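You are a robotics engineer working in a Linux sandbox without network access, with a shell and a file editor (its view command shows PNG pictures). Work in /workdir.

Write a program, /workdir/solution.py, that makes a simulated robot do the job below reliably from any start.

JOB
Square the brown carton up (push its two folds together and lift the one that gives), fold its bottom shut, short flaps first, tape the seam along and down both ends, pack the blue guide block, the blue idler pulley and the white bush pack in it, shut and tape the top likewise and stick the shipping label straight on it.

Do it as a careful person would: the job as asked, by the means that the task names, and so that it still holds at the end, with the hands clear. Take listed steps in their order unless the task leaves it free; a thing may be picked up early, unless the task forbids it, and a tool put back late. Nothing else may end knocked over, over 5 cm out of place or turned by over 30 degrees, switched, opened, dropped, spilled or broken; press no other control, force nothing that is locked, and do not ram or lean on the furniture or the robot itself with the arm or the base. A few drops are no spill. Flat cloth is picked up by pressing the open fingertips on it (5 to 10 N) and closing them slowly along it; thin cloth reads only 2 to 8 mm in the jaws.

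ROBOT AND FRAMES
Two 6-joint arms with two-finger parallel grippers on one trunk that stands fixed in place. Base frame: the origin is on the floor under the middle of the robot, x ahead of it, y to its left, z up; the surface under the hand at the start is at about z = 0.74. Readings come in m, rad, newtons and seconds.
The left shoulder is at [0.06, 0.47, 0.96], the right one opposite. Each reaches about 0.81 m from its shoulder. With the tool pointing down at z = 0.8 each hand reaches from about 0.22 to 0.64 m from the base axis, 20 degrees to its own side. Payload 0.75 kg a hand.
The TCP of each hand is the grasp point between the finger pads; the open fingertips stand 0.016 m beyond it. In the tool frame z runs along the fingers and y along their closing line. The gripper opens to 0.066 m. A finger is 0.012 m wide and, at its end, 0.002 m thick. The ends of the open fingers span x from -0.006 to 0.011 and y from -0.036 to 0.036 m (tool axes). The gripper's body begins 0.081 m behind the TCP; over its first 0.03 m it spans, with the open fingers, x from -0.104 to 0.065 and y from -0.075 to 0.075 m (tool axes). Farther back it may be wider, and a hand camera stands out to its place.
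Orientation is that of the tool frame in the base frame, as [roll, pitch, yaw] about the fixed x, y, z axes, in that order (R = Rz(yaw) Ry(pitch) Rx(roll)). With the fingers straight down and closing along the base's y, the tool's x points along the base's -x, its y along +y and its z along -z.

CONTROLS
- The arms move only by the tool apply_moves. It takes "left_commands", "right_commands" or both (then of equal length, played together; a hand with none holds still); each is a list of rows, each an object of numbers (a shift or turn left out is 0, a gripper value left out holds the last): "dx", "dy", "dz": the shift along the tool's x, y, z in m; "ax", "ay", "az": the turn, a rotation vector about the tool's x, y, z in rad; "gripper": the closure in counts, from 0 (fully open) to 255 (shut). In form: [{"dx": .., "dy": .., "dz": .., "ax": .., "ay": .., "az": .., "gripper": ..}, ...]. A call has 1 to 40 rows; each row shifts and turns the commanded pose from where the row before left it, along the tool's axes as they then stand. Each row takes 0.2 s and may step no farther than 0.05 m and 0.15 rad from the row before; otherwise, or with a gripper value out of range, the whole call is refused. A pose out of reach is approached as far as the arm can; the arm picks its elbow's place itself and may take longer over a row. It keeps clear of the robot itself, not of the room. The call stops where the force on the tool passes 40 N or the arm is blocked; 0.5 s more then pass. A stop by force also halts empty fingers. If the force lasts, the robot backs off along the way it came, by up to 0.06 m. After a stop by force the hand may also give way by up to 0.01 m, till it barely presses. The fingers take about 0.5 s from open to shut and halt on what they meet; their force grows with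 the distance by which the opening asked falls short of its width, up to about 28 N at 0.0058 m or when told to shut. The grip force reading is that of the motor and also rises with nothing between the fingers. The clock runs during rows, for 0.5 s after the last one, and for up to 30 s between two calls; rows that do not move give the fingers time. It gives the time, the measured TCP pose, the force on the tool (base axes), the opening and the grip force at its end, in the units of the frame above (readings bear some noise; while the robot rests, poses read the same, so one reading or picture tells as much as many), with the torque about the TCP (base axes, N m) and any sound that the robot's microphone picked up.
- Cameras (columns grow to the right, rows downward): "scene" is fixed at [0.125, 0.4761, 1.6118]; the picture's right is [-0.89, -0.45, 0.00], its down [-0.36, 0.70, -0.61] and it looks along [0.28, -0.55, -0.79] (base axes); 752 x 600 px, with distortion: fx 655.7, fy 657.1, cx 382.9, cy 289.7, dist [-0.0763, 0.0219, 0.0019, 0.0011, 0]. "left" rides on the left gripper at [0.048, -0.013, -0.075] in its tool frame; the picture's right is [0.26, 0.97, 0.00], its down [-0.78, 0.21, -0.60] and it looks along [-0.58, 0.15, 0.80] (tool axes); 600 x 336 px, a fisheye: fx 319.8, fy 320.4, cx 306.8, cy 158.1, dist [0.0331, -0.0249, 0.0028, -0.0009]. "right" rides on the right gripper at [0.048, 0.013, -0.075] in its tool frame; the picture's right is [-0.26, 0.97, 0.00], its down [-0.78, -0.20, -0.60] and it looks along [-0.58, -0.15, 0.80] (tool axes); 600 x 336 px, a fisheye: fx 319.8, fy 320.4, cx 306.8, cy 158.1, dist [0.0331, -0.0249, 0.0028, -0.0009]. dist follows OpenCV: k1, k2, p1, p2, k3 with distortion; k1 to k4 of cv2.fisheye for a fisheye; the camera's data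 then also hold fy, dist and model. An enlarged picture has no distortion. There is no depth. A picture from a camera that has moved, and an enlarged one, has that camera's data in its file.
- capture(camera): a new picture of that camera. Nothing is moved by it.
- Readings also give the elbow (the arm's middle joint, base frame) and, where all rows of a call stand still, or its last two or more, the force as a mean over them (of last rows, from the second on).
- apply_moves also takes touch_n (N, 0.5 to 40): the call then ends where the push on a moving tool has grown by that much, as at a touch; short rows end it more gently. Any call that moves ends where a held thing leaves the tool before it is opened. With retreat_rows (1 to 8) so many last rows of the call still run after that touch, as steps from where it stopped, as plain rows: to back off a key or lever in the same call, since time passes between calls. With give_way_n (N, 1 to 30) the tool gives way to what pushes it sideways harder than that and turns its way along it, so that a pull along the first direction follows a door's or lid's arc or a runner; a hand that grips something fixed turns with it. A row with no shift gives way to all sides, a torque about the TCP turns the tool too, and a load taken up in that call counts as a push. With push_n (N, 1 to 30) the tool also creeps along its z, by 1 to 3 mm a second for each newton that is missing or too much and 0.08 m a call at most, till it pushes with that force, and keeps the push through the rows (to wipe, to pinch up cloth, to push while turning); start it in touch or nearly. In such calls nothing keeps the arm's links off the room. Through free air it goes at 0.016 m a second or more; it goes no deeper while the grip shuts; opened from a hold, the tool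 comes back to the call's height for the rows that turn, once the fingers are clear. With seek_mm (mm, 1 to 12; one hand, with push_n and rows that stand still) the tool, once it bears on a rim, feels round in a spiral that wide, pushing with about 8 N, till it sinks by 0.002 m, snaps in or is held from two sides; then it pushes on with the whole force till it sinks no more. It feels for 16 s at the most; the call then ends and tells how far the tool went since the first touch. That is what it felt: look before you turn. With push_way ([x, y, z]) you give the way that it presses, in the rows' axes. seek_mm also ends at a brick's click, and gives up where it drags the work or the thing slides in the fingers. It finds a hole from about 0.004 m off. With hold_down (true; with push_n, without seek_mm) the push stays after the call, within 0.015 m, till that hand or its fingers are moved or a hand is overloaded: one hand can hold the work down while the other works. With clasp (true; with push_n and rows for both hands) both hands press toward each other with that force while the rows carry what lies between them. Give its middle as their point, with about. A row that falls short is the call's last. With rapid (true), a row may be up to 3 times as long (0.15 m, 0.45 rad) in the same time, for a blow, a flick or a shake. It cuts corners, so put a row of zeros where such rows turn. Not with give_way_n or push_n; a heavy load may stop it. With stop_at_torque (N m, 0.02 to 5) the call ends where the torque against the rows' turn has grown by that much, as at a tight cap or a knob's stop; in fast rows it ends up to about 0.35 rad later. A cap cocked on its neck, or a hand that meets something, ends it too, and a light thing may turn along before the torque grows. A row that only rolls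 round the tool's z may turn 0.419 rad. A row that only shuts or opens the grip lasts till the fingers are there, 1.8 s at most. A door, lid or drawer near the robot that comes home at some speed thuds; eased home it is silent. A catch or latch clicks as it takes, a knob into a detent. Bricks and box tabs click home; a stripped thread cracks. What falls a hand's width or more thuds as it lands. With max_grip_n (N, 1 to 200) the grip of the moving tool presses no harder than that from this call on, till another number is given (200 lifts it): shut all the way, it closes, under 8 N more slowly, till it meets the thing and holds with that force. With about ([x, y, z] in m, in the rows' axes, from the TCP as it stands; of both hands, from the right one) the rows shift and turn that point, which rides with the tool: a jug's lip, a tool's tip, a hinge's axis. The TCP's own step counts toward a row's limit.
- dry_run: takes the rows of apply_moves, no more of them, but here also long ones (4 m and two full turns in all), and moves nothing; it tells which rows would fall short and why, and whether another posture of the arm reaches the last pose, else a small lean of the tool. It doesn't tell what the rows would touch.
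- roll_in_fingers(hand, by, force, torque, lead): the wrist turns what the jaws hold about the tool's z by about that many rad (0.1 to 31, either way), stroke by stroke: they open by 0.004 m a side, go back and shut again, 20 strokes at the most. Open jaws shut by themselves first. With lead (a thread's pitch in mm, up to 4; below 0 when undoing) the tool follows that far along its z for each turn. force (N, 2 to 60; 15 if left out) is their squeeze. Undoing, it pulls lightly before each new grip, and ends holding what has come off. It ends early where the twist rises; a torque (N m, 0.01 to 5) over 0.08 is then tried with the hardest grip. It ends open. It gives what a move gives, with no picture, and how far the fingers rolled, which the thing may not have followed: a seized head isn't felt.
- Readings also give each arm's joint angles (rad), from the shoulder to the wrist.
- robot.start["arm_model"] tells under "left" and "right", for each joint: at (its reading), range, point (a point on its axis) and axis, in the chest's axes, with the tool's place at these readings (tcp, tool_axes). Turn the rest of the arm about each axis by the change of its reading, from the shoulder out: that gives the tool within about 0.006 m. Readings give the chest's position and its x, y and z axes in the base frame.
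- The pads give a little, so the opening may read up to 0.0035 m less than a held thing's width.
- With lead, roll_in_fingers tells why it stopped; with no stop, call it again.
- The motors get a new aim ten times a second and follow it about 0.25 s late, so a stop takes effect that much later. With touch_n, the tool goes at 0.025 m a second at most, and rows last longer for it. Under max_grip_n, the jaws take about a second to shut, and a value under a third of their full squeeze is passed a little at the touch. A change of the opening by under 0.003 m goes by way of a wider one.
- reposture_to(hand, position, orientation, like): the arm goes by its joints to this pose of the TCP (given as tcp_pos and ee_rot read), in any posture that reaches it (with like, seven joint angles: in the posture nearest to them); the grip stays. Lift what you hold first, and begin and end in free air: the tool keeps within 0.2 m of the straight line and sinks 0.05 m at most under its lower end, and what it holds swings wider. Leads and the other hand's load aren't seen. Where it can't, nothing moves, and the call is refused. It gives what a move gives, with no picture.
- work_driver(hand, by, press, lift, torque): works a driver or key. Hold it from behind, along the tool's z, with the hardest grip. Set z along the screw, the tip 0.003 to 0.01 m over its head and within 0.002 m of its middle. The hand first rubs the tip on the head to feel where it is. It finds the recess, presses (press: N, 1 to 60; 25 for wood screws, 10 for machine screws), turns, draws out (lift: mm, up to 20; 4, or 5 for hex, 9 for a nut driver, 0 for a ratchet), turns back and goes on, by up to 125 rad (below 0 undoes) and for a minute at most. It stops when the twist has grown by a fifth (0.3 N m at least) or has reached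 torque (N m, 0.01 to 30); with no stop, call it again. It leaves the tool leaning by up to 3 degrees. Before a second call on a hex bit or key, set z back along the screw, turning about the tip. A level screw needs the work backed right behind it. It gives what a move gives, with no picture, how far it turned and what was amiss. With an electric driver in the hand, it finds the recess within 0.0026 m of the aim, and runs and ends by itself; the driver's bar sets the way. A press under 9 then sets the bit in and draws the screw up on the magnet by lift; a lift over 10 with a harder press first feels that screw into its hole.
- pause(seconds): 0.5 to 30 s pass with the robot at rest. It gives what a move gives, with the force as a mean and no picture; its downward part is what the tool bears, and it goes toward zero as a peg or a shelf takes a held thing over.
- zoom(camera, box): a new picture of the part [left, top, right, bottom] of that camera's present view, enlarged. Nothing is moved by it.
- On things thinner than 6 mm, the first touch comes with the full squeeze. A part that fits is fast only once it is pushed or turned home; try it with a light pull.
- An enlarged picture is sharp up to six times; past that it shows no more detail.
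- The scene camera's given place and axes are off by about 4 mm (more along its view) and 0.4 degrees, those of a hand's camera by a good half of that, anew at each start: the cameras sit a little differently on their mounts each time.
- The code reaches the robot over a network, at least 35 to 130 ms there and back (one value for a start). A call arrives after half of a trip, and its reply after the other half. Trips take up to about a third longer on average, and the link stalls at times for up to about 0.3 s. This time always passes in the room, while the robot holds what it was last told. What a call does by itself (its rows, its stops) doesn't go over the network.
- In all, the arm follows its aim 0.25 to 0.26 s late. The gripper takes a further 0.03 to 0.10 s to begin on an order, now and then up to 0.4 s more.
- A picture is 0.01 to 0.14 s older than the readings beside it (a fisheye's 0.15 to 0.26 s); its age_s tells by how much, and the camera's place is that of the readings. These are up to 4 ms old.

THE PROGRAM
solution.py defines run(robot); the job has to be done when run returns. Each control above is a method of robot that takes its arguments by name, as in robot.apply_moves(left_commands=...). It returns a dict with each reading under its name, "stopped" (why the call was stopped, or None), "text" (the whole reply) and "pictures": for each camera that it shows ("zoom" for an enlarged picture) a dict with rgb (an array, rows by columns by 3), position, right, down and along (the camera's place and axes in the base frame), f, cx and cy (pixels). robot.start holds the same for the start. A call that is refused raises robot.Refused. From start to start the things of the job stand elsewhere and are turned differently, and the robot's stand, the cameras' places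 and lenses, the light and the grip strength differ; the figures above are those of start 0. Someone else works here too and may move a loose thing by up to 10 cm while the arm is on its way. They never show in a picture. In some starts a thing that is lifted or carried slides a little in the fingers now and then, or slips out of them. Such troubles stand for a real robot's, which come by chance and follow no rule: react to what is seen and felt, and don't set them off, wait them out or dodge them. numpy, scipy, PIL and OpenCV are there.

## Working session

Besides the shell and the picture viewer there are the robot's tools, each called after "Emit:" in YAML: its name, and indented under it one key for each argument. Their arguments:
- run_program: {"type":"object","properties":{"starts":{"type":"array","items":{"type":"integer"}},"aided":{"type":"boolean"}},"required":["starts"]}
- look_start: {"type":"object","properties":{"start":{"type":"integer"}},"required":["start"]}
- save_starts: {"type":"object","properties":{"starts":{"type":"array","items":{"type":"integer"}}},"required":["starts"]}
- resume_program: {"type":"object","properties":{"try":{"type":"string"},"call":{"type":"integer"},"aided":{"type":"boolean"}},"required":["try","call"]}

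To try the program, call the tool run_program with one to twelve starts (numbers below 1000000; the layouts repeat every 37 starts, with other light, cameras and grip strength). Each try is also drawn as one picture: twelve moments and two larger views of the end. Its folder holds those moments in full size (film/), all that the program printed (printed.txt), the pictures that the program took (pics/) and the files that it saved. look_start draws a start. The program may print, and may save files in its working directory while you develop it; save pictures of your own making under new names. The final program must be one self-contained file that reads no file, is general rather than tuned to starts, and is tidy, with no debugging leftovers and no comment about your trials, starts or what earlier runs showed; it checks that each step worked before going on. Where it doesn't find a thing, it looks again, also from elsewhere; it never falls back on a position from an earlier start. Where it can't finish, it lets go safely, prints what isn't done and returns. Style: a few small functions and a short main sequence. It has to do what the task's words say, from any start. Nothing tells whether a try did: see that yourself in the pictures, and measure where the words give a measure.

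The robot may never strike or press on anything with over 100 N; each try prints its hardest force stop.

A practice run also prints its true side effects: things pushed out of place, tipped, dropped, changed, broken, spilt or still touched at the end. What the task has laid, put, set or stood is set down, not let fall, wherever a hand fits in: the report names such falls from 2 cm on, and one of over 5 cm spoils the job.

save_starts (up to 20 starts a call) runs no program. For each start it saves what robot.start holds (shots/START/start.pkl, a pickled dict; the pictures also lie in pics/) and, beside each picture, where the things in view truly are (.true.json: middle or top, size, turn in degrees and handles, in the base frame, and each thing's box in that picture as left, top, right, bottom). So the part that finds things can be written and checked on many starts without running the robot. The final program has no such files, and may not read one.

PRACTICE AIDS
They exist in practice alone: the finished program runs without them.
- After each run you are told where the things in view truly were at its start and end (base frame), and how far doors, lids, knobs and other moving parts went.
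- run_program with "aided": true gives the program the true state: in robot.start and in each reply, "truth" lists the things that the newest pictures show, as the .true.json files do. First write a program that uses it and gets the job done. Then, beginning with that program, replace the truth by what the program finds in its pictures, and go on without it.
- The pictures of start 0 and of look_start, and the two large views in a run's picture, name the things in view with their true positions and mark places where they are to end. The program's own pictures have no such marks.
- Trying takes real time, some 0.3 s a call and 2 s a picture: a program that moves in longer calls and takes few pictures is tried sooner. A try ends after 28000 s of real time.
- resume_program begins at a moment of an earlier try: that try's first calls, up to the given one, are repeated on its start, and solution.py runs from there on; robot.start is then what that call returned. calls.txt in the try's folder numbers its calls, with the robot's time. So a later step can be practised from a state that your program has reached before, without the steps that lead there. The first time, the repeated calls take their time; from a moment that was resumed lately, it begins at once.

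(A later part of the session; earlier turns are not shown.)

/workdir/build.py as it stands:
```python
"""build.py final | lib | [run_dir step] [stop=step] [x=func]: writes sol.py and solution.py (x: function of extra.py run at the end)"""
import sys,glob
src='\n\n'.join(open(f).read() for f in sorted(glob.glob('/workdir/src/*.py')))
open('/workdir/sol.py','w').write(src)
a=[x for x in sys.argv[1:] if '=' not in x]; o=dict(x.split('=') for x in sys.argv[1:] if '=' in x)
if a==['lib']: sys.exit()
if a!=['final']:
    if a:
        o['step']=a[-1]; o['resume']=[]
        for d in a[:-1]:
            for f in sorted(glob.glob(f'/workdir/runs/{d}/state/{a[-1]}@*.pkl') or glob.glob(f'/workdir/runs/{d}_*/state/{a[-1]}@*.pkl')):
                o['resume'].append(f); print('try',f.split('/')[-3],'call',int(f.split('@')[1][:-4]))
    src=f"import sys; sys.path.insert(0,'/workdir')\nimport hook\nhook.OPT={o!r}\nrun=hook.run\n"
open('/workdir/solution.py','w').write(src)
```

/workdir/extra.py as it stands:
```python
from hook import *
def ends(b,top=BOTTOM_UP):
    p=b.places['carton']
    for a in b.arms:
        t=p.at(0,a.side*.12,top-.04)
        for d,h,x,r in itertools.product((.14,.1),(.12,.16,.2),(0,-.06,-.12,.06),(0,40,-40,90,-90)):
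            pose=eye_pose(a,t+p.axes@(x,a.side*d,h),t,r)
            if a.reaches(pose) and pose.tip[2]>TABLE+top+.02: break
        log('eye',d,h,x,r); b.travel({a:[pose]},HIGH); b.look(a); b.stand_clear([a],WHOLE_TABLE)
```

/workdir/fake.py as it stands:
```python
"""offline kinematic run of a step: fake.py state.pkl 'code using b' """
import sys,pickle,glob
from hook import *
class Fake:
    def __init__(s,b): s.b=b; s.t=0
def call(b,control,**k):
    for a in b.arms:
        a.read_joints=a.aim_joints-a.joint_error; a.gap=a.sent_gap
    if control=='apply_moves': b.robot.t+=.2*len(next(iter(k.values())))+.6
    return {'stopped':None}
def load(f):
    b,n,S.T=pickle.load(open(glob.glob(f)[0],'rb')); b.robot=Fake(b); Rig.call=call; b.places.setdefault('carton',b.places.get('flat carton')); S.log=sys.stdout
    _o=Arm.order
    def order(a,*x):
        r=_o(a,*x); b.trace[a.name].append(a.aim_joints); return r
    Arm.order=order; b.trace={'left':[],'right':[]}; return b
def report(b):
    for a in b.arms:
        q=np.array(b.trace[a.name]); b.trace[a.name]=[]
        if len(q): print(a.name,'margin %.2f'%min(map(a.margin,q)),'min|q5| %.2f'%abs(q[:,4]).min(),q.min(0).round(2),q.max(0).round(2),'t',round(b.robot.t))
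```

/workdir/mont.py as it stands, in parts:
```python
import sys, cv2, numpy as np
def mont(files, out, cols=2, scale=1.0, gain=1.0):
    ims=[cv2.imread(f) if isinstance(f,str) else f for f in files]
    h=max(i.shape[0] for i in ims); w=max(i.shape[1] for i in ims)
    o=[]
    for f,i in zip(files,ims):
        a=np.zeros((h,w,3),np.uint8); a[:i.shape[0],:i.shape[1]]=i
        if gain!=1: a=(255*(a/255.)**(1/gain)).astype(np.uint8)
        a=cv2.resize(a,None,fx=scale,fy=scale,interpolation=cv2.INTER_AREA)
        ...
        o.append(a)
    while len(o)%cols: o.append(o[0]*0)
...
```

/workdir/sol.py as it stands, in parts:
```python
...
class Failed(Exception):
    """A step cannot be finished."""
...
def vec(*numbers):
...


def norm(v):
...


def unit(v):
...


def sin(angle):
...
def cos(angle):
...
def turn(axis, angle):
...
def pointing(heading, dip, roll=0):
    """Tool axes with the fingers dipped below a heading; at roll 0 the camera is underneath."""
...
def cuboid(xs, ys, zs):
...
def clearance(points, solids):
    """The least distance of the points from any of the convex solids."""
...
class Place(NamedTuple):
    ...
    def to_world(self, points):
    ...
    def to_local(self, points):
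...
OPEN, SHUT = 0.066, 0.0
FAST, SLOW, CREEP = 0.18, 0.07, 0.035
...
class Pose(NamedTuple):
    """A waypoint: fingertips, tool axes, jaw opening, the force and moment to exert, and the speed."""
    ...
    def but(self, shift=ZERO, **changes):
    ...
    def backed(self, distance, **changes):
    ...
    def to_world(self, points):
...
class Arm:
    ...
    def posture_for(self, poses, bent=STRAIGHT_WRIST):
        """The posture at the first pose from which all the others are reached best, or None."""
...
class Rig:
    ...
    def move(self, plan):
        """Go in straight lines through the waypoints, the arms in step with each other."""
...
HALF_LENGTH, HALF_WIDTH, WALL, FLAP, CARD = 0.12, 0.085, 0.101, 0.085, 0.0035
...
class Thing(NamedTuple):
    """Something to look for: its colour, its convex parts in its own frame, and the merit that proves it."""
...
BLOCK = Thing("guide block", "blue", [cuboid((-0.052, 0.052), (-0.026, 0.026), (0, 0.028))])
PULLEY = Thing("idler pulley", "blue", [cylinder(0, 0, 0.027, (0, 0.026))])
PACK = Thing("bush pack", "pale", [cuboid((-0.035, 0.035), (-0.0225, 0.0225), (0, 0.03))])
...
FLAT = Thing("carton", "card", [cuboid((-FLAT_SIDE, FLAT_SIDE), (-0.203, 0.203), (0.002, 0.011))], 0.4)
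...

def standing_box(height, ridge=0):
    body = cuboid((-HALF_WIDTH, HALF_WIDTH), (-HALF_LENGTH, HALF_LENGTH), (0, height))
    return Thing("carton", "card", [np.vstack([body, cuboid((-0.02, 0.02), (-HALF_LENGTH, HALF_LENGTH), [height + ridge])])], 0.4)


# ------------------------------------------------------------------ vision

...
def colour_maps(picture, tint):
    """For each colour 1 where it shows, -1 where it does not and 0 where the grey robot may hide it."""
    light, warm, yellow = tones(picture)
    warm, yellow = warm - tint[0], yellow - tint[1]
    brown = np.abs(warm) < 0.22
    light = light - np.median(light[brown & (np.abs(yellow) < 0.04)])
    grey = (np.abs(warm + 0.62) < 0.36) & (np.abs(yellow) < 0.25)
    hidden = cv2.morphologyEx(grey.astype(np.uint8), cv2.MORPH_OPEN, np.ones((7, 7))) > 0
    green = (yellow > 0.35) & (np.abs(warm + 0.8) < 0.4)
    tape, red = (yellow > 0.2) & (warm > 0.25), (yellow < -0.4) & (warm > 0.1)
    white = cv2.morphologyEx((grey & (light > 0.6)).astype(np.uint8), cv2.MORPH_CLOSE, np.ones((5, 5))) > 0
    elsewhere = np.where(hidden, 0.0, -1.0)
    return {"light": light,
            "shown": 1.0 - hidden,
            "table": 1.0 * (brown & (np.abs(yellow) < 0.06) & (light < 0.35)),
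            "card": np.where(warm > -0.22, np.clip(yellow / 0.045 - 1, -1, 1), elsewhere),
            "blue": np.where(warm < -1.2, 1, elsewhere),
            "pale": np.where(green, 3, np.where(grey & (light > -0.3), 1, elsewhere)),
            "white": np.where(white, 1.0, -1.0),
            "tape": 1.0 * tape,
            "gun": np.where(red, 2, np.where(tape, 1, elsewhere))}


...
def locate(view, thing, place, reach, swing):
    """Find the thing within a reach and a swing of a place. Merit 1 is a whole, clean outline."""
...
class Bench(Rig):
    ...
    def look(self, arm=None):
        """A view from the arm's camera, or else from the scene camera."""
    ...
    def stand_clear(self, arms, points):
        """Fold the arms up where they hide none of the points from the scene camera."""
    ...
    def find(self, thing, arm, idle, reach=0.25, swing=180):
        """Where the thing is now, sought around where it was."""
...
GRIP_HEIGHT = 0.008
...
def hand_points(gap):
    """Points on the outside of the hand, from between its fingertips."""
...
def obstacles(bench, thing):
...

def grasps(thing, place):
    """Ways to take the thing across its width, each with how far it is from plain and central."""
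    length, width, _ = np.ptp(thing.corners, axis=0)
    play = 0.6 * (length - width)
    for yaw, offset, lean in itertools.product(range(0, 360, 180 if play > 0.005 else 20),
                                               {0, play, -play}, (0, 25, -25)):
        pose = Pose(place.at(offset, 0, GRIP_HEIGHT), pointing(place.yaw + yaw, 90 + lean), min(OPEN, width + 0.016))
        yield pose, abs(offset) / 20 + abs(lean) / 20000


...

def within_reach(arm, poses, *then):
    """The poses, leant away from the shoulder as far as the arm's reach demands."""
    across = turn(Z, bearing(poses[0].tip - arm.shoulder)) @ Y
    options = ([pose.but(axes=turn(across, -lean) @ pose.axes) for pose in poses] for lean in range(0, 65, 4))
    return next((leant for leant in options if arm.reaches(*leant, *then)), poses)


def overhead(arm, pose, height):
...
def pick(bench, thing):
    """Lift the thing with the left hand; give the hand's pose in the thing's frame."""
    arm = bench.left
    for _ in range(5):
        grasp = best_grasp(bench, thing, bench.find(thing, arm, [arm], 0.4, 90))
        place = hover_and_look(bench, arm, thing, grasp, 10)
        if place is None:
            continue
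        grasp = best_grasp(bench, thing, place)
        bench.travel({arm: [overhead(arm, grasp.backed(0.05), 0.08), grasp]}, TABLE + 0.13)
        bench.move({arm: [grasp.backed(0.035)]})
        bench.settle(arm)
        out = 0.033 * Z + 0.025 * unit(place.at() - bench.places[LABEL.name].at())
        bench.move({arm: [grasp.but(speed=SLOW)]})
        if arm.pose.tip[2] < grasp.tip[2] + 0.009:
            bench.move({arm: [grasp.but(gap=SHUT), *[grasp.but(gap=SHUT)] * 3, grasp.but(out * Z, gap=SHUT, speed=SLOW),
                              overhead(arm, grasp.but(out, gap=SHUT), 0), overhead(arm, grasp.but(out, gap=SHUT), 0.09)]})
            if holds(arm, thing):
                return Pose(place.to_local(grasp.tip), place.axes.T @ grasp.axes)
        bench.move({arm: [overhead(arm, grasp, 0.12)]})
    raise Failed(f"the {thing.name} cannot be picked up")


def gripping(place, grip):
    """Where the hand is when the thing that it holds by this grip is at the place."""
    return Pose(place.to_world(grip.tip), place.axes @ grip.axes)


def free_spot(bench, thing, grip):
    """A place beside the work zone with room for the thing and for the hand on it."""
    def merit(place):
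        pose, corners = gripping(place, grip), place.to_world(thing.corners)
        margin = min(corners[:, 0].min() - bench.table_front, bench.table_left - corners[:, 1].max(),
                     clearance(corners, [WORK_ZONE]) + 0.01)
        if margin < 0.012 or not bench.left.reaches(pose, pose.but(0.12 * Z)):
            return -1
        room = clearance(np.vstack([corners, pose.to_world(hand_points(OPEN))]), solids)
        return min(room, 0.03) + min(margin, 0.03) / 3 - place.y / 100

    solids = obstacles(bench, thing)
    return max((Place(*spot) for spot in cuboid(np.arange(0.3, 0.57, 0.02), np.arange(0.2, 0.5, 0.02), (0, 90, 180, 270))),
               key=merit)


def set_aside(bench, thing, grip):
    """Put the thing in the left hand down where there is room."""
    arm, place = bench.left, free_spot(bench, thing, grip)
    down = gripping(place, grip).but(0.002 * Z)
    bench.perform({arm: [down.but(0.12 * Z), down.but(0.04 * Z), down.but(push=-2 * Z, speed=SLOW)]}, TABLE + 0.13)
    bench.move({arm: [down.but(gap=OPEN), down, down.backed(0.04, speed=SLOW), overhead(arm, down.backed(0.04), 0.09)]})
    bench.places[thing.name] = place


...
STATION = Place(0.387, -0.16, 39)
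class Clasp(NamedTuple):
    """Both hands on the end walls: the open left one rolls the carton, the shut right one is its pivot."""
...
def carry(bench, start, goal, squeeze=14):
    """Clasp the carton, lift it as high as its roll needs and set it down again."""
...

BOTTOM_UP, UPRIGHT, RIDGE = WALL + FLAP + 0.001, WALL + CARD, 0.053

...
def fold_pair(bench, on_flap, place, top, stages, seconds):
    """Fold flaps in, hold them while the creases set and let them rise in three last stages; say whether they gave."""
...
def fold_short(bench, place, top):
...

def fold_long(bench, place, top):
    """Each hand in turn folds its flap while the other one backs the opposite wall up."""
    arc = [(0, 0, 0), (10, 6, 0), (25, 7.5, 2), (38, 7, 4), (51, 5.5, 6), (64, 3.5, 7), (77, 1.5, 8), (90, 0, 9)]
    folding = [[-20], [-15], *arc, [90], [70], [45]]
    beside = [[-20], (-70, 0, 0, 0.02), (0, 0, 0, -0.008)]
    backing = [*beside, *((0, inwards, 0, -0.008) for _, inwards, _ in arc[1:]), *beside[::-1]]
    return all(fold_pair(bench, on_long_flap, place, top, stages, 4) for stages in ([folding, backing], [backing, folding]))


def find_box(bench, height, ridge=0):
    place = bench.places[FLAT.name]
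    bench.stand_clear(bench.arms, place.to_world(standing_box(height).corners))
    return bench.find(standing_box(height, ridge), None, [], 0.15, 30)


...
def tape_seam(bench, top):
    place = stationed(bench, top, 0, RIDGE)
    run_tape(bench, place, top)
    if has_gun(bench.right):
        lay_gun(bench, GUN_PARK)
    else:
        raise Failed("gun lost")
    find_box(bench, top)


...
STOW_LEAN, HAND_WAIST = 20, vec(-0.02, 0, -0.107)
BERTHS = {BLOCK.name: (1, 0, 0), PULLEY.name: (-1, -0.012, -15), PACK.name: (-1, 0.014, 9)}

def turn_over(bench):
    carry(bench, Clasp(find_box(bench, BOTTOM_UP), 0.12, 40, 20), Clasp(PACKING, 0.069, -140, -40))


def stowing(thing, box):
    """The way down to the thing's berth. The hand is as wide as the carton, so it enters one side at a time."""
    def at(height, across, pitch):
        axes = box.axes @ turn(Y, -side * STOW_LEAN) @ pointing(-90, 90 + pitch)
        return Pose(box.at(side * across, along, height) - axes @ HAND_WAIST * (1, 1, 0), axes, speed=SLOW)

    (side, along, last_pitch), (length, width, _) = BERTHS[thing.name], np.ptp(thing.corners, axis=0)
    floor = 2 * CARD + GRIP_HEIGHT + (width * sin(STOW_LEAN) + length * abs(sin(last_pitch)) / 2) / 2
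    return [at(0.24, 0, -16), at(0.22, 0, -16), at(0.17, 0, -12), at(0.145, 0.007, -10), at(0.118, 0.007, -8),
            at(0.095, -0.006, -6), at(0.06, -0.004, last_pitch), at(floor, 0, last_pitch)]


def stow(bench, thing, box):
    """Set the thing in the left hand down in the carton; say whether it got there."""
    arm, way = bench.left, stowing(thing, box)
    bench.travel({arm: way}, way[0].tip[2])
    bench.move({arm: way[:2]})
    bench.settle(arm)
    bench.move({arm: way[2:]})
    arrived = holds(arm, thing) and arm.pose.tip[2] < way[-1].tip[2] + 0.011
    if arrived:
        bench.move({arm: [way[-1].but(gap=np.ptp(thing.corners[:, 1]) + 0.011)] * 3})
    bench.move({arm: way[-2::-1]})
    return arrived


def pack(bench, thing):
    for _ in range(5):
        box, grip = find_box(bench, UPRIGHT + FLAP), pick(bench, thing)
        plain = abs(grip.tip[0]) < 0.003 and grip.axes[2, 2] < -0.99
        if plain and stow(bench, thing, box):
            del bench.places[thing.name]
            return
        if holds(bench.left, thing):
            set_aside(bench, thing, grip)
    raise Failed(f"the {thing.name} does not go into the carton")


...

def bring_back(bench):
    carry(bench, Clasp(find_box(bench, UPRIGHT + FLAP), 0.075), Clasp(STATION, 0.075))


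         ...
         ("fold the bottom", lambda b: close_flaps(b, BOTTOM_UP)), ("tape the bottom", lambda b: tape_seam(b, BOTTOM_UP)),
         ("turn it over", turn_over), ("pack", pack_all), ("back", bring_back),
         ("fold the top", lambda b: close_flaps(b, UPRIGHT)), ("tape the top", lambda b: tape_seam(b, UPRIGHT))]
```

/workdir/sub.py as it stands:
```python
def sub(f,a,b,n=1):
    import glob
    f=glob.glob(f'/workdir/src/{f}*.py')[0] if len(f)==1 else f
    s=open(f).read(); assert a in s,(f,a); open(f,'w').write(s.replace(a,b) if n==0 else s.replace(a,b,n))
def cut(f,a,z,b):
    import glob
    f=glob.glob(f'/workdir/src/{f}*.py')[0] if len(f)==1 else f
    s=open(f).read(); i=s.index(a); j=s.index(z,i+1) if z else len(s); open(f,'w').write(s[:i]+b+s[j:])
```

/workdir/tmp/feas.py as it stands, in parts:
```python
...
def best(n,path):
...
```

Emit:
run_program:
  starts: [0,1,3,4]
  aided: true

```text
start 0: the program ran to its end; ended at 337 s after 146 calls; force stops 0; side effects: none; picture: runs/088_start0/film.png
truly, at the start (base frame, m): brown carton middle [0.42, -0.065, 0.742], turned -90.0 degrees; blue guide block middle [0.428, 0.128, 0.754], turned 54.0 degrees; brown carton inside top [0.375, -0.065, 0.828], turned -90.0 degrees; blue idler pulley middle [0.288, 0.258, 0.753], turned -99.0 degrees; white bush pack middle [0.464, 0.295, 0.755], turned 99.0 degrees; shipping label middle [0.535, 0.17, 0.815], turned -90.0 degrees; brown carton front bottom flap middle [0.326, -0.065, 0.742], turned to 0.0 degrees (shut 90.0, open 0.0); brown carton left bottom flap middle [0.33, -0.03, 0.749], turned to 0.0 degrees (shut 90.0, open 0.0); brown carton back bottom flap middle [0.326, -0.235, 0.752], turned to 0.0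 degrees (shut 90.0, open 0.0); label feeder middle [0.561, 0.17, 0.777], turned -90.0 degrees; brown carton left wall middle [0.42, -0.03, 0.749], turned to 2.0 degrees (shut 90.0, open 0.0); brown carton back wall middle [0.42, -0.235, 0.752], turned to 178.0 degrees (shut 90.0, open 0.0); brown carton front top flap middle [0.514, -0.065, 0.742], turned to 0.0 degrees (shut 90.0, open 0.0); brown carton left top flap middle [0.51, -0.03, 0.749], turned to 0.0 degrees (shut 90.0, open 0.0); brown carton back top flap middle [0.514, -0.235, 0.752], turned to 0.0 degrees (shut 90.0, open 0.0); red tape gun middle [0.434, -0.486, 0.769], turned 10.0 degrees
truly, at the end (base frame, m): brown carton middle [0.322, -0.214, 0.876], turned -50.0 degrees; blue guide block middle [0.34, 0.361, 0.754], turned 0.0 degrees; brown carton inside top [0.389, -0.159, 0.921], turned -50.0 degrees; blue idler pulley middle [0.288, 0.258, 0.753], turned -99.0 degrees; white bush pack middle [0.464, 0.295, 0.755], turned 99.0 degrees; shipping label middle [0.535, 0.17, 0.815], turned -90.0 degrees; brown carton front bottom flap middle [0.322, -0.214, 0.97], turned to -0.6 degrees (shut 90.0, open 0.0); brown carton right bottom flap middle [0.441, -0.22, 0.922], turned to 91.9 degrees (shut 90.0, open 0.0); brown carton right wall middle [0.468, -0.253, 0.876], turned to 89.1 degrees (shut 90.0, open 0.0); brown carton left bottom flap middle [0.339, -0.099, 0.924], turned to 89.6 degrees (shut 90.0, open 0.0); brown carton back bottom flap middle [0.458, -0.105, 0.97], turned to -0.2 degrees (shut 90.0, open 0.0); brown carton front top flap middle [0.323, -0.214, 0.783], turned to 0.5 degrees (shut 90.0, open 0.0); brown carton right top flap middle [0.468, -0.254, 0.787], turned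 to -0.0 degrees (shut 90.0, open 0.0); brown carton back wall middle [0.458, -0.105, 0.876], turned to 90.9 degrees (shut 90.0, open 0.0); brown carton left wall middle [0.312, -0.066, 0.876], turned to 89.1 degrees (shut 90.0, open 0.0); brown carton back top flap middle [0.458, -0.105, 0.783], turned to 0.1 degrees (shut 90.0, open 0.0)
truly, parts that move: brown carton front bottom flap turns from 90 (shut) to 0 (open) degrees: 0 at the start, -0.6 to 0.5 on the way, -0.6 at the end; brown carton left bottom flap turns from 90 (shut) to 0 (open) degrees: 0 at the start, 0 to 146.9 on the way, 89.6 at the end; brown carton back bottom flap turns from 90 (shut) to 0 (open) degrees: 0 at the start, -0.2 to 0 on the way, -0.2 at the end; brown carton left wall turns from 90 (shut) to 0 (open) degrees: 2 at the start, 2 to 133.9 on the way, 89.1 at the end; brown carton back wall turns from 90 (shut) to 0 (open) degrees: 178 at the start, 46.1 to 178 on the way, 90.9 at the end; brown carton front top flap turns from 90 (shut) to 0 (open) degrees: 0 at the start, 0 to 0.5 on the way, 0.5 at the end; brown carton left top flap turns from 90 (shut) to 0 (open) degrees: 0 at the start, 0 to 0 on the way, -0 at the end; brown carton back top flap turns from 90 (shut) to 0 (open) degrees: 0 at the start, 0 to 0.1 on the way, 0.1 at the end
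FAILED step 6 call 146 336s: the carton is not to be seen C 390,-160,876 y40 up-90 p-0 w89 lb89 rb91

start 1: the program ran to its end; ended at 878 s after 348 calls; force stops 0; side effects: none; picture: runs/088_start1/film.png
truly, at the start (base frame, m): brown carton middle [0.45, -0.155, 0.742], turned -90.0 degrees; blue guide block middle [0.378, 0.03, 0.754], turned -68.0 degrees; brown carton inside top [0.406, -0.155, 0.828], turned -90.0 degrees; blue idler pulley middle [0.316, 0.17, 0.753], turned -32.0 degrees; white bush pack middle [0.354, 0.281, 0.755], turned -55.0 degrees; shipping label middle [0.543, 0.147, 0.815], turned -96.0 degrees; brown carton left bottom flap middle [0.36, -0.12, 0.749], turned to 0.0 degrees (shut 90.0, open 0.0); brown carton front bottom flap middle [0.356, -0.156, 0.742], turned to 0.0 degrees (shut 90.0, open 0.0); brown carton left wall middle [0.45, -0.12, 0.749], turned to 2.0 degrees (shut 90.0, open 0.0); label feeder middle [0.569, 0.145, 0.777], turned -96.0 degrees; brown carton back bottom flap middle [0.357, -0.325, 0.752], turned to 0.0 degrees (shut 90.0, open 0.0); brown carton back wall middle [0.451, -0.325, 0.752], turned to 178.0 degrees (shut 90.0, open 0.0); brown carton right bottom flap middle [0.361, -0.361, 0.745], turned to -0.0 degrees (shut 90.0, open 0.0); brown carton left top flap middle [0.54, -0.119, 0.749], turned to 0.0 degrees (shut 90.0, open 0.0); brown carton front top flap middle [0.544, -0.155, 0.742], turned to 0.0 degrees (shut 90.0, open 0.0); brown carton right wall middle [0.451, -0.36, 0.745], turned to 2.0 degrees (shut 90.0, open 0.0)
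truly, at the end (base frame, m): brown carton middle [0.478, -0.108, 0.792], turned -52.0 degrees; blue guide block middle [0.432, -0.123, 0.761], turned -138.0 degrees; brown carton inside top [0.41, -0.161, 0.748], turned -52.0 degrees; blue idler pulley middle [0.394, -0.194, 0.759], turned 121.0 degrees; white bush pack middle [0.348, -0.144, 0.762], turned -58.0 degrees; shipping label middle [0.543, 0.147, 0.815], turned -96.0 degrees; brown carton back top flap middle [0.34, -0.212, 0.886], turned to 0.4 degrees (shut 90.0, open 0.0); brown carton front top flap middle [0.471, -0.113, 0.885], turned to 11.6 degrees (shut 90.0, open 0.0); brown carton left top flap middle [0.36, -0.098, 0.845], turned to 82.1 degrees (shut 90.0, open 0.0); brown carton back wall middle [0.34, -0.213, 0.792], turned to 89.4 degrees (shut 90.0, open 0.0); brown carton right top flap middle [0.457, -0.222, 0.836], turned to 94.2 degrees (shut 90.0, open 0.0); brown carton left wall middle [0.334, -0.064, 0.792], turned to 90.6 degrees (shut 90.0, open 0.0); brown carton front bottom flap middle [0.444, -0.134, 0.742], turned to 90.0 degrees (shut 90.0, open 0.0); brown carton back bottom flap middle [0.374, -0.186, 0.742], turned to 90.0 degrees (shut 90.0, open 0.0); brown carton right wall middle [0.483, -0.257, 0.792], turned to 90.6 degrees (shut 90.0, open 0.0); brown carton left bottom flap middle [0.36, -0.098, 0.745], turned to 89.7 degrees (shut 90.0, open 0.0)
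truly, parts that move: brown carton left bottom flap turns from 90 (shut) to 0 (open) degrees: 0 at the start, 0 to 148.8 on the way, 89.7 at the end; brown carton front bottom flap turns from 90 (shut) to 0 (open) degrees: 0 at the start, 0 to 90.3 on the way, 90 at the end; brown carton left wall turns from 90 (shut) to 0 (open) degrees: 2 at the start, 2 to 134.3 on the way, 90.6 at the end; brown carton back bottom flap turns from 90 (shut) to 0 (open) degrees: 0 at the start, 0 to 90.4 on the way, 90 at the end; brown carton back wall turns from 90 (shut) to 0 (open) degrees: 178 at the start, 45.7 to 178 on the way, 89.4 at the end; brown carton right bottom flap turns from 90 (shut) to 0 (open) degrees: -0 at the start, -0 to 151.6 on the way, 89.7 at the end; brown carton left top flap turns from 90 (shut) to 0 (open) degrees: 0 at the start, 0 to 135.2 on the way, 82.1 at the end; brown carton front top flap turns from 90 (shut) to 0 (open) degrees: 0 at the start, 0 to 27.2 on the way, 11.6 at the end
FAILED step 11 call 348 878s: the flaps jam C 409,-160,792 y38 up90 p0 w91 bb90 fb90 ft11 lb89 lt82 rt94

start 3: the program ran to its end; ended at 998 s after 370 calls; force stops 0; side effects: none; picture: runs/088_start3/film.png
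truly, at the start (base frame, m): brown carton middle [0.49, -0.172, 0.742], turned -75.0 degrees; blue guide block middle [0.449, 0.083, 0.754], turned -141.0 degrees; brown carton inside top [0.447, -0.184, 0.828], turned -75.0 degrees; blue idler pulley middle [0.318, 0.234, 0.753], turned 58.0 degrees; white bush pack middle [0.319, 0.038, 0.755], turned -160.0 degrees; shipping label middle [0.576, 0.068, 0.815], turned -78.0 degrees; brown carton front bottom flap middle [0.399, -0.196, 0.742], turned to 0.0 degrees (shut 90.0, open 0.0); brown carton left bottom flap middle [0.394, -0.161, 0.749], turned to 0.0 degrees (shut 90.0, open 0.0); brown carton back bottom flap middle [0.442, -0.36, 0.752], turned to 0.0 degrees (shut 90.0, open 0.0); brown carton left wall middle [0.481, -0.138, 0.749], turned to 2.0 degrees (shut 90.0, open 0.0); brown carton right bottom flap middle [0.455, -0.393, 0.745], turned to -0.0 degrees (shut 90.0, open 0.0); label feeder middle [0.601, 0.074, 0.777], turned -78.0 degrees; brown carton back wall middle [0.533, -0.336, 0.752], turned to 178.0 degrees (shut 90.0, open 0.0); brown carton right wall middle [0.542, -0.371, 0.745], turned to 2.0 degrees (shut 90.0, open 0.0); brown carton left top flap middle [0.568, -0.115, 0.749], turned to 0.0 degrees (shut 90.0, open 0.0); brown carton front top flap middle [0.581, -0.148, 0.742], turned to 0.0 degrees (shut 90.0, open 0.0)
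truly, at the end (base frame, m): brown carton middle [0.476, -0.109, 0.792], turned -51.0 degrees; blue guide block middle [0.421, -0.131, 0.76], turned -138.0 degrees; brown carton inside top [0.409, -0.164, 0.748], turned -51.0 degrees; blue idler pulley middle [0.392, -0.203, 0.759], turned 52.0 degrees; white bush pack middle [0.343, -0.148, 0.762], turned 122.0 degrees; shipping label middle [0.576, 0.068, 0.815], turned -78.0 degrees; brown carton front top flap middle [0.47, -0.114, 0.886], turned to 10.3 degrees (shut 90.0, open 0.0); brown carton back top flap middle [0.34, -0.217, 0.886], turned to -0.3 degrees (shut 90.0, open 0.0); brown carton left top flap middle [0.358, -0.102, 0.845], turned to 82.1 degrees (shut 90.0, open 0.0); brown carton back wall middle [0.34, -0.217, 0.792], turned to 89.6 degrees (shut 90.0, open 0.0); brown carton right top flap middle [0.458, -0.224, 0.837], turned to 92.9 degrees (shut 90.0, open 0.0); brown carton left wall middle [0.332, -0.068, 0.792], turned to 90.4 degrees (shut 90.0, open 0.0); brown carton front bottom flap middle [0.442, -0.136, 0.742], turned to 90.0 degrees (shut 90.0, open 0.0); brown carton right wall middle [0.484, -0.258, 0.792], turned to 90.4 degrees (shut 90.0, open 0.0); brown carton back bottom flap middle [0.374, -0.19, 0.742], turned to 90.0 degrees (shut 90.0, open 0.0); brown carton left bottom flap middle [0.358, -0.102, 0.745], turned to 89.7 degrees (shut 90.0, open 0.0)
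truly, parts that move: brown carton front bottom flap turns from 90 (shut) to 0 (open) degrees: 0 at the start, -1.2 to 90.4 on the way, 90 at the end; brown carton left bottom flap turns from 90 (shut) to 0 (open) degrees: 0 at the start, 0 to 151.6 on the way, 89.7 at the end; brown carton back bottom flap turns from 90 (shut) to 0 (open) degrees: 0 at the start, -0.9 to 90.4 on the way, 90 at the end; brown carton left wall turns from 90 (shut) to 0 (open) degrees: 2 at the start, 2 to 135 on the way, 90.4 at the end; brown carton right bottom flap turns from 90 (shut) to 0 (open) degrees: -0 at the start, -0 to 151 on the way, 89.7 at the end; brown carton back wall turns from 90 (shut) to 0 (open) degrees: 178 at the start, 45 to 178 on the way, 89.6 at the end; brown carton right wall turns from 90 (shut) to 0 (open) degrees: 2 at the start, 2 to 135 on the way, 90.4 at the end; brown carton left top flap turns from 90 (shut) to 0 (open) degrees: 0 at the start, 0 to 135.2 on the way, 82.1 at the end
FAILED step 11 call 370 998s: the flaps jam C 408,-163,792 y39 up90 p0 w90 bb90 fb90 ft10 lb89 lt82 rt92

start 4: the program ran to its end; ended at 651 s after 282 calls; force stops 0; side effects: none; picture: runs/088_start4/film.png
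truly, at the start (base frame, m): brown carton middle [0.36, -0.084, 0.742], turned -58.0 degrees; blue guide block middle [0.453, 0.202, 0.754], turned -91.0 degrees; brown carton inside top [0.322, -0.108, 0.828], turned -58.0 degrees; blue idler pulley middle [0.298, 0.298, 0.753], turned 28.0 degrees; white bush pack middle [0.432, 0.282, 0.755], turned 14.0 degrees; shipping label middle [0.589, 0.118, 0.815], turned -125.0 degrees; brown carton left bottom flap middle [0.265, -0.101, 0.749], turned to 0.0 degrees (shut 90.0, open 0.0); brown carton left top flap middle [0.418, -0.007, 0.749], turned to 0.0 degrees (shut 90.0, open 0.0); brown carton left wall middle [0.341, -0.054, 0.749], turned to 2.0 degrees (shut 90.0, open 0.0); brown carton front bottom flap middle [0.28, -0.133, 0.742], turned to 0.0 degrees (shut 90.0, open 0.0); label feeder middle [0.61, 0.103, 0.777], turned -125.0 degrees; brown carton front top flap middle [0.44, -0.035, 0.742], turned to 0.0 degrees (shut 90.0, open 0.0); brown carton back bottom flap middle [0.369, -0.278, 0.752], turned to 0.0 degrees (shut 90.0, open 0.0); brown carton back wall middle [0.449, -0.229, 0.752], turned to 178.0 degrees (shut 90.0, open 0.0); brown carton back top flap middle [0.529, -0.179, 0.752], turned to 0.0 degrees (shut 90.0, open 0.0)
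truly, at the end (base frame, m): brown carton middle [0.459, 0.022, 0.792], turned -63.0 degrees; blue guide block middle [0.412, 0.014, 0.761], turned -150.0 degrees; brown carton inside top [0.381, -0.017, 0.748], turned -63.0 degrees; blue idler pulley middle [0.364, -0.056, 0.759], turned 33.0 degrees; white bush pack middle [0.332, 0.011, 0.762], turned -67.0 degrees; shipping label middle [0.589, 0.118, 0.815], turned -125.0 degrees; brown carton left top flap middle [0.327, 0.088, 0.882], turned to -0.0 degrees (shut 90.0, open 0.0); red tape gun middle [0.494, -0.614, 0.769], turned -2.0 degrees; brown carton left wall middle [0.327, 0.088, 0.792], turned to 87.7 degrees (shut 90.0, open 0.0); brown carton front top flap middle [0.458, 0.022, 0.886], turned to 1.3 degrees (shut 90.0, open 0.0); brown carton right top flap middle [0.439, -0.129, 0.882], turned to -0.0 degrees (shut 90.0, open 0.0)
truly, parts that move: brown carton left bottom flap turns from 90 (shut) to 0 (open) degrees: 0 at the start, 0 to 151 on the way, 90 at the end; brown carton left top flap turns from 90 (shut) to 0 (open) degrees: 0 at the start, 0 to 0 on the way, -0 at the end; brown carton left wall turns from 90 (shut) to 0 (open) degrees: 2 at the start, 2 to 134.6 on the way, 87.7 at the end; brown carton front bottom flap turns from 90 (shut) to 0 (open) degrees: 0 at the start, 0 to 90.3 on the way, 90.2 at the end; brown carton front top flap turns from 90 (shut) to 0 (open) degrees: 0 at the start, -0.3 to 5.7 on the way, 1.3 at the end; brown carton back bottom flap turns from 90 (shut) to 0 (open) degrees: 0 at the start, 0 to 90.4 on the way, 90.2 at the end; brown carton back wall turns from 90 (shut) to 0 (open) degrees: 178 at the start, 45.4 to 178 on the way, 92.3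 at the end; brown carton back top flap turns from 90 (shut) to 0 (open) degrees: 0 at the start, -2.9 to 1.4 on the way, 0.6 at the end
FAILED step 10 call 282 651s: the carton is not to be seen C 383,-20,792 y27 up90 p0 w88 ft1
```

```bash
cd /workdir; for s in 0 1 3 4; do echo start $s; awk '/===== 5/,0' runs/088_start$s/log.txt | grep 'see carton' | awk '{printf "%s %s %s %s %s; ", substr($2,7),$3,$5,$7,$8}'; echo; done; awk '/===== 11/,0' runs/088_start1/log.txt | grep -v ' pic \|stand_clear' | cut -c1-230 | head -12; ls runs/088_start0/my/*scene.png | tail -1;  ls runs/088_start4/my/*scene.png | tail -1; python3 mont.py tmp/a.png 2 1 $(ls runs/088_start0/my/*scene.png | tail -1) $(ls runs/088_start4/my/*scene.png | tail -1)
```

```text
start 0
272 387,-163 m0.47 -3,-4 y2.0; 272 387,-163 m0.40 -3,-3 y2.8; 
start 1
272 387,-160 m0.70 -2,2 y-1.4; 272 390,-163 m0.53 -1,-0 y0.5; 240 390,-163 m0.63 -1,2 y0.1; 187 390,-165 m0.74 -2,2 y-0.1; 187 390,-165 m0.73 -2,2 y-1.6; 190 382,-15 m0.64 -3,2 y0.8; 190 382,-15 m0.61 -3,2 y-0.2; 190 382,-15 m0.61 -3,2 y0.3; 190 382,-15 m0.60 -3,2 y0.3; 190 394,-167 m0.59 -2,1 y1.6; 190 396,-169 m0.42 0,-2 y0.1; 190 405,-167 m0.43 -2,-5 y2.2; 190 403,-167 m0.44 -4,-5 y1.2; 190 403,-167 m0.44 -4,-5 y2.2; 
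start 3
272 387,-169 m0.69 -10,-0 y-1.8; 272 391,-177 m0.60 -9,-6 y-0.1; 240 385,-179 m0.74 -9,-3 y-1.3; 187 387,-177 m0.78 -10,2 y0.5; 187 387,-177 m0.79 -10,2 y0.5; 190 376,-29 m0.76 -12,-2 y0.4; 190 378,-27 m0.57 -10,-0 y0.4; 190 376,-27 m0.57 -12,-0 y0.4; 190 376,-27 m0.56 -12,-0 y0.4; 190 398,-171 m0.54 -8,-1 y0.9; 190 402,-177 m0.54 -8,-2 y0.5; 190 398,-175 m0.55 -8,-5 y0.1; 190 404,-175 m0.54 -10,-5 y0.7; 190 395,-171 m0.57 -10,-5 y0.8; 190 395,-171 m0.57 -10,-5 y1.3; 190 397,-170 m0.58 -11,-7 y0.3; 190 397,-171 m0.58 -11,-10 y0.6; 
start 4
272 389,-162 m0.49 -5,1 y-1.3; 272 393,-166 m0.48 -3,-4 y1.8; 240 389,-166 m0.60 -2,1 y-1.8; 187 389,-166 m0.72 -3,2 y-0.7; 187 389,-166 m0.72 -3,2 y-0.7; 190 378,-21 m0.68 -5,-0 y1.8; 190 376,-19 m0.46 -7,2 y0.3; 190 376,-19 m0.42 -7,2 y-0.7; 190 376,-19 m0.39 -7,2 y-0.7; 
===== 11 fold the top
    see carton190 394,-167 y39.0 m0.59 ERR -2,1 y1.6
[312] 719s fold_pair<fold_short | l 307,-54,952 e 5,-1,2 f 0,2,-0 o0 | r 489,-284,951 e 3,-4,-0 f -5,-0,-1 o0 || C 396,-167,792 y37 up90 p-0 w88 fb90 ft1 lb89 lt1 rb89
[313] 723s fold_pair<fold_short | l 355,-111,821 e 6,1,1 f -2,4,4 o0 | r 438,-220,818 e -0,1,-3 f -0,1,4 o0 <block -22,36,78 t0> <pack 7,-37,62 t0> <pulley -27,35,70 t5> || C 396,-167,792 y37 up90 p0 w88 bb90 fb90 lb89 lt113 rb89 
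[314] 724s fold_pair<fold_short | l 347,-103,805 e 7,-2,5 f 0,1,4 o0 | r 450,-234,798 e 3,-1,-2 f -2,2,2 o0 <block -46,37,64 t0> <pack -16,-36,51 t0> <pulley -55,36,51 t5> || C 396,-167,792 y37 up90 p0 w88 bb90 fb90 lb89 lt135 rb8
[316] 752s fold_pair<fold_short | l 352,-112,946 e 4,-1,1 f 1,-2,-2 o0 | r 443,-223,940 e 3,-0,-5 f -0,-0,-2 o0 || C 396,-168,792 y37 up90 p0 w88 bb90 lb89 lt82 rb89 rt94
    see carton190 396,-169 y37.5 m0.42 ERR 0,-2 y0.1
[320] 764s fold_pair<<genexpr> | l 495,-96,974 e 9,4,7 f -2,2,1 o0 | r 162,-88,1029 e -144,150,62 f 1,3,1 o0 || C 396,-167,792 y37 up90 p-0 w88 fb90 lb89 lt82 rb89 rt94
    FLIP right reposture<<genexpr>
[322] 769s fold_pair<<genexpr> | r 308,-233,976 e 2,5,9 f 3,2,-2 o0 || C 396,-167,792 y37 up90 p-0 w88 bb90 fb90 lt82 rb89 rt94
[323] 774s fold_pair<<genexpr> | l 469,-125,880 e 47,25,4 f 9,5,11 o0 | r 328,-213,843 e 3,11,7 f -8,-6,5 o0 || C 406,-162,792 y38 up90 p-0 w90 bb90 fb90 ft21 lb89 lt83 rb89 rt94
[324] 779s fold_pair<<genexpr> | l 491,-101,987 e 5,-1,1 f 0,0,-2 o0 | r 307,-235,995 e 0,3,9 f 1,2,-0 o0 || C 407,-162,792 y37 up90 p0 w90 bb90 fb90 ft8 lb89 lt82 rt94
runs/088_start0/my/146_scene.png
runs/088_start4/my/282_scene.png
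```

View /workdir/tmp/a.png

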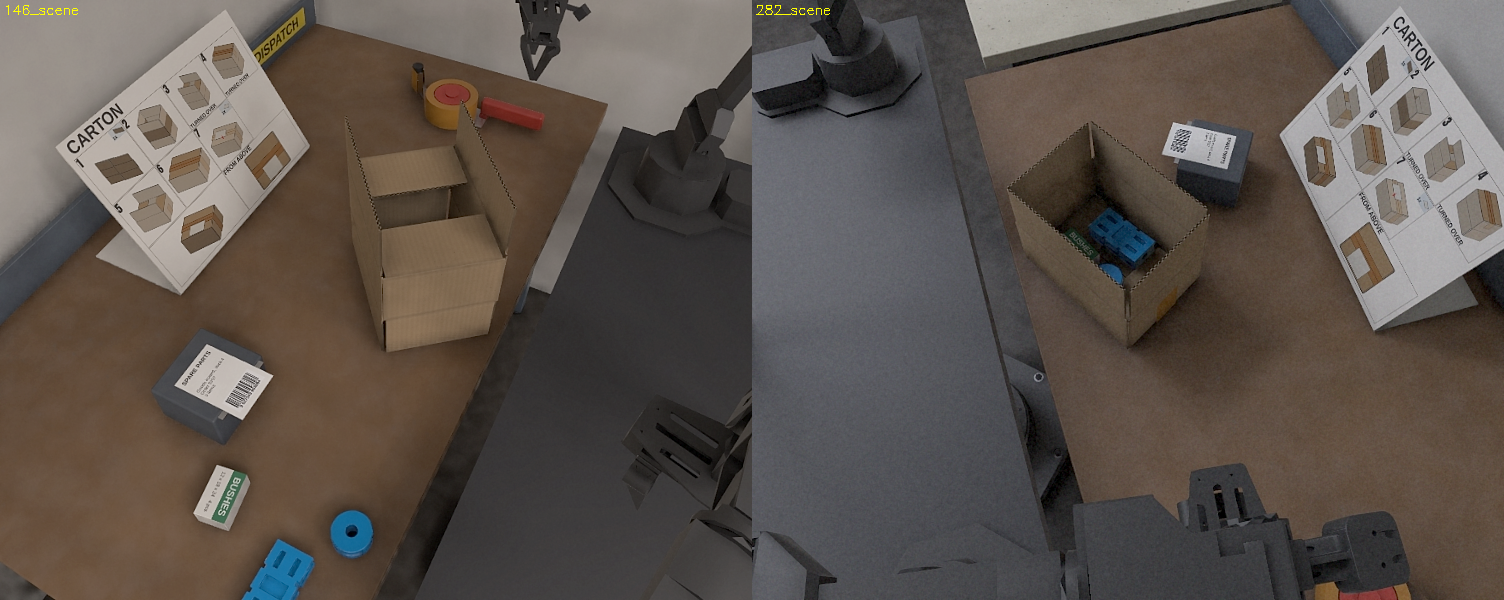

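```bash
cd /workdir && python3 - <<'E'
from sub import *
cut('b','def standing_box(','# ------------------------------------------------------------------ vision','''def standing_box(top, short, long):
    """The carton on end, with its upper short and long flaps folded in by these angles."""
    def flap(hinge, inwards, angle):
        return np.vstack([hinge, hinge + FLAP * (sin(angle) * inwards + cos(angle) * Z)])

    width, length = (-HALF_WIDTH, HALF_WIDTH), (-HALF_LENGTH, HALF_LENGTH)
    return Thing("carton", "card", [cuboid(width, length, (0, top)),
                                    *(flap(cuboid(width, [y], [top]), -np.sign(y) * Y, short) for y in length),
                                    *(flap(cuboid([x], length, [top]), -np.sign(x) * X, long) for x in width)], 0.3)


''')
sub('b','''np.clip(yellow / 0.045 - 1, -1, 1), elsewhere),''','''np.clip(yellow / 0.045 - 1, -1, 1), 0),''')
sub('g','BOTTOM_UP, UPRIGHT, RIDGE = WALL + FLAP + 0.001, WALL + CARD, 0.053','BOTTOM_UP, UPRIGHT = WALL + FLAP + 0.001, WALL + CARD\nFLAPS_UP, SHORT_IN, LONG_IN, FLAPS_DOWN = (0, 0), (88, 0), (88, 52), (90, 90)')
cut('g','def find_box(',None,'''def find_box(bench, top, *states):
    """Where the standing carton is, with its flaps in whichever of the states fits best."""
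    place, boxes = bench.places[FLAT.name], [standing_box(top, *state) for state in states]
    bench.stand_clear(bench.arms, place.to_world(boxes[0].corners))
    if boxes[1:]:
        view = bench.look()
        boxes.sort(key=lambda box: -locate(view, box, place, 0.15, 30)[1])
    return bench.find(boxes[0], bench.left, bench.arms, 0.15, 30)


def stationed(bench, top, *states):
    """The carton's place, after it has been moved to the station if it stood off it."""
    for _ in range(4):
        place = find_box(bench, top, *states)
        if norm(place.at() - STATION.at()) < 0.022 and abs(place.yaw - STATION.yaw) < 4.7:
            return place
        carry(bench, Clasp(place, top - 0.03), Clasp(STATION, top - 0.03))
    raise Failed("the carton does not stay within reach")


def close_flaps(bench, top):
    for first in 1, -1, 1:
        if fold_short(bench, stationed(bench, top, FLAPS_UP, SHORT_IN), top):
            if fold_long(bench, stationed(bench, top, SHORT_IN), top, first):
                return
    raise Failed("the flaps jam")
''')
sub('g','def fold_long(bench, place, top):','def fold_long(bench, place, top, first):')
sub('g','''    return all(fold_pair(bench, on_long_flap, place, top, stages, 4) for stages in ([folding, backing], [backing, folding]))''','''    return all(fold_pair(bench, on_long_flap, place, top, [folding, backing][::side], 4) for side in (first, -first))''')
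sub('h','stationed(bench, top, 0, RIDGE)','stationed(bench, top, LONG_IN, FLAPS_DOWN)')
sub('h','    find_box(bench, top)\n','    find_box(bench, top, LONG_IN, FLAPS_DOWN)\n')
sub('i','find_box(bench, BOTTOM_UP)','find_box(bench, BOTTOM_UP, FLAPS_DOWN)')
sub('i','find_box(bench, UPRIGHT + FLAP)','find_box(bench, UPRIGHT, FLAPS_UP)',0)
cut('i','\n\ndef bring_back',None,'')
sub('z','("back", bring_back),','')
sub('i','BERTHS = {BLOCK.name: (1, 0, 0), PULLEY.name: (-1, -0.012, -15), PACK.name: (-1, 0.014, 9)}',
 'BERTHS = {BLOCK.name: (1, -0.01, 0, -0.006), PULLEY.name: (-1, -0.018, -15, 0), PACK.name: (-1, 0.014, 5, -0.03)}')
cut('i','def stowing(','def stow(','''def stowing(thing, box):
    """The way to the thing's berth, out of the flaps' swing. The hand is so wide that it enters one side at a time."""
    def at(height, across, pitch, slid=0):
        axes = box.axes @ turn(Y, -side * STOW_LEAN) @ pointing(-90, 90 + pitch)
        return Pose(box.at(side * across, along + slid, height) - axes @ HAND_WAIST * (1, 1, 0), axes, speed=SLOW)

    (side, along, last_pitch, slide), (length, width, _) = BERTHS[thing.name], np.ptp(thing.corners, axis=0)
    floor = 2 * CARD + GRIP_HEIGHT + (width * sin(STOW_LEAN) + length * abs(sin(last_pitch)) / 2) / 2
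    return [at(0.24, 0, -16), at(0.22, 0, -16), at(0.17, 0, -12), at(0.145, 0.007, -10), at(0.118, 0.007, -8),
            at(0.095, -0.006, -6), at(0.06, -0.004, last_pitch), at(floor, 0, last_pitch), at(floor, 0, last_pitch, slide)]


''')
cut('d','def grasps(','def within_reach(','''def grips(thing):
    """Ways to hold the thing across its width, in its own frame, each with how far it is from plain and central."""
    length, width, _ = np.ptp(thing.corners, axis=0)
    play = 0.6 * (length - width)
    for yaw, offset, lean in itertools.product(range(0, 360, 180 if play > 0.005 else 20), {0, play, -play}, (0, 25, -25)):
        grip = Pose(vec(offset, 0, GRIP_HEIGHT), pointing(yaw, 90 + lean), min(OPEN, width + 0.016))
        yield grip, abs(offset) / 20 + abs(lean) / 20000


def gripping(place, grip, cant=0):
    """Where the hand is when it holds a thing at the place by this grip; a canted hand reaches farther."""
    return Pose(place.to_world(grip.tip + 0.012 * abs(sin(cant)) * Z), place.axes @ turn(X, cant) @ grip.axes, grip.gap)


def best_grasp(bench, thing, place):
    """The reachable pose with most room for the hand, and the grip that it gives."""
    arm, solids, options = bench.left, obstacles(bench, thing), []
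    for (grip, oddness), cant in itertools.product(grips(thing), (0, 12, -12, 24, -24)):
        pose = gripping(place, grip, cant)
        joints = arm.posture_for([pose.backed(0.06), pose, pose.but(0.04 * Z + 0.005 * unit(pose.tip - arm.shoulder))])
        if joints is not None:
            room, strain = clearance(pose.to_world(hand_points(pose.gap)), solids), abs(joints[5]) + 4 * abs(cant)
            options.append((min(room, 0.004) + min(room, 0.02) / 50 - oddness - strain / 20000, pose, grip))
    if not options:
        raise Failed(f"the {thing.name} is out of reach")
    return max(options, key=lambda option: option[0])[1:]


''')
cut('d','def gripping(place, grip):','def free_spot','')
sub('d','grasp = best_grasp(bench, thing, bench.find','grasp, _ = best_grasp(bench, thing, bench.find')
sub('d','grasp = best_grasp(bench, thing, place)','grasp, grip = best_grasp(bench, thing, place)')
sub('d','return Pose(place.to_local(grasp.tip), place.axes.T @ grasp.axes)','return grip.but(gap=SHUT)')
sub('d','[down.but(gap=OPEN), down, down.backed(0.04, speed=SLOW), overhead(arm, down.backed(0.04), 0.09)]','[down.but(gap=OPEN)] * 2 + [away.but(speed=SLOW), overhead(arm, away, 0.09)]')
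sub('d','''.but(0.002 * Z)
''','''.but(0.002 * Z)
    away = down.backed(0.04, gap=OPEN)
''')
E
python3 build.py; time python3 offline.py 2 21 22 29 32
```

```text
FAIL 2 make_room<pick<mv<move the left hand cannot reach  22
right only 22 29
FAIL 9 pack_all<pack<pick<mv<move the left hand cannot reach  22
done
real	0m21.922s
user	0m41.652s
sys	0m0.382s
```

```bash
cd /workdir && python3 - <<'E'
from sub import *
sub('d','''            bench.move({arm: [grasp.but(gap=SHUT), *[grasp.but(gap=SHUT)] * 3, grasp.but(out * Z, gap=SHUT, speed=SLOW),
                              overhead(arm, grasp.but(out, gap=SHUT), 0), overhead(arm, grasp.but(out, gap=SHUT), 0.09)]})
''','''            shut = grasp.but(gap=SHUT)
            bench.move({arm: [*[shut] * 4, shut.but(out * Z, speed=SLOW), *within_reach(arm, [shut.but(out), shut.but(out + 0.09 * Z)])]})
''')
E
python3 build.py; time python3 offline.py 2 22
```

```text
l stand pick<make_room 22
right only 22
done
real	0m10.057s
user	0m10.077s
sys	0m0.133s
```

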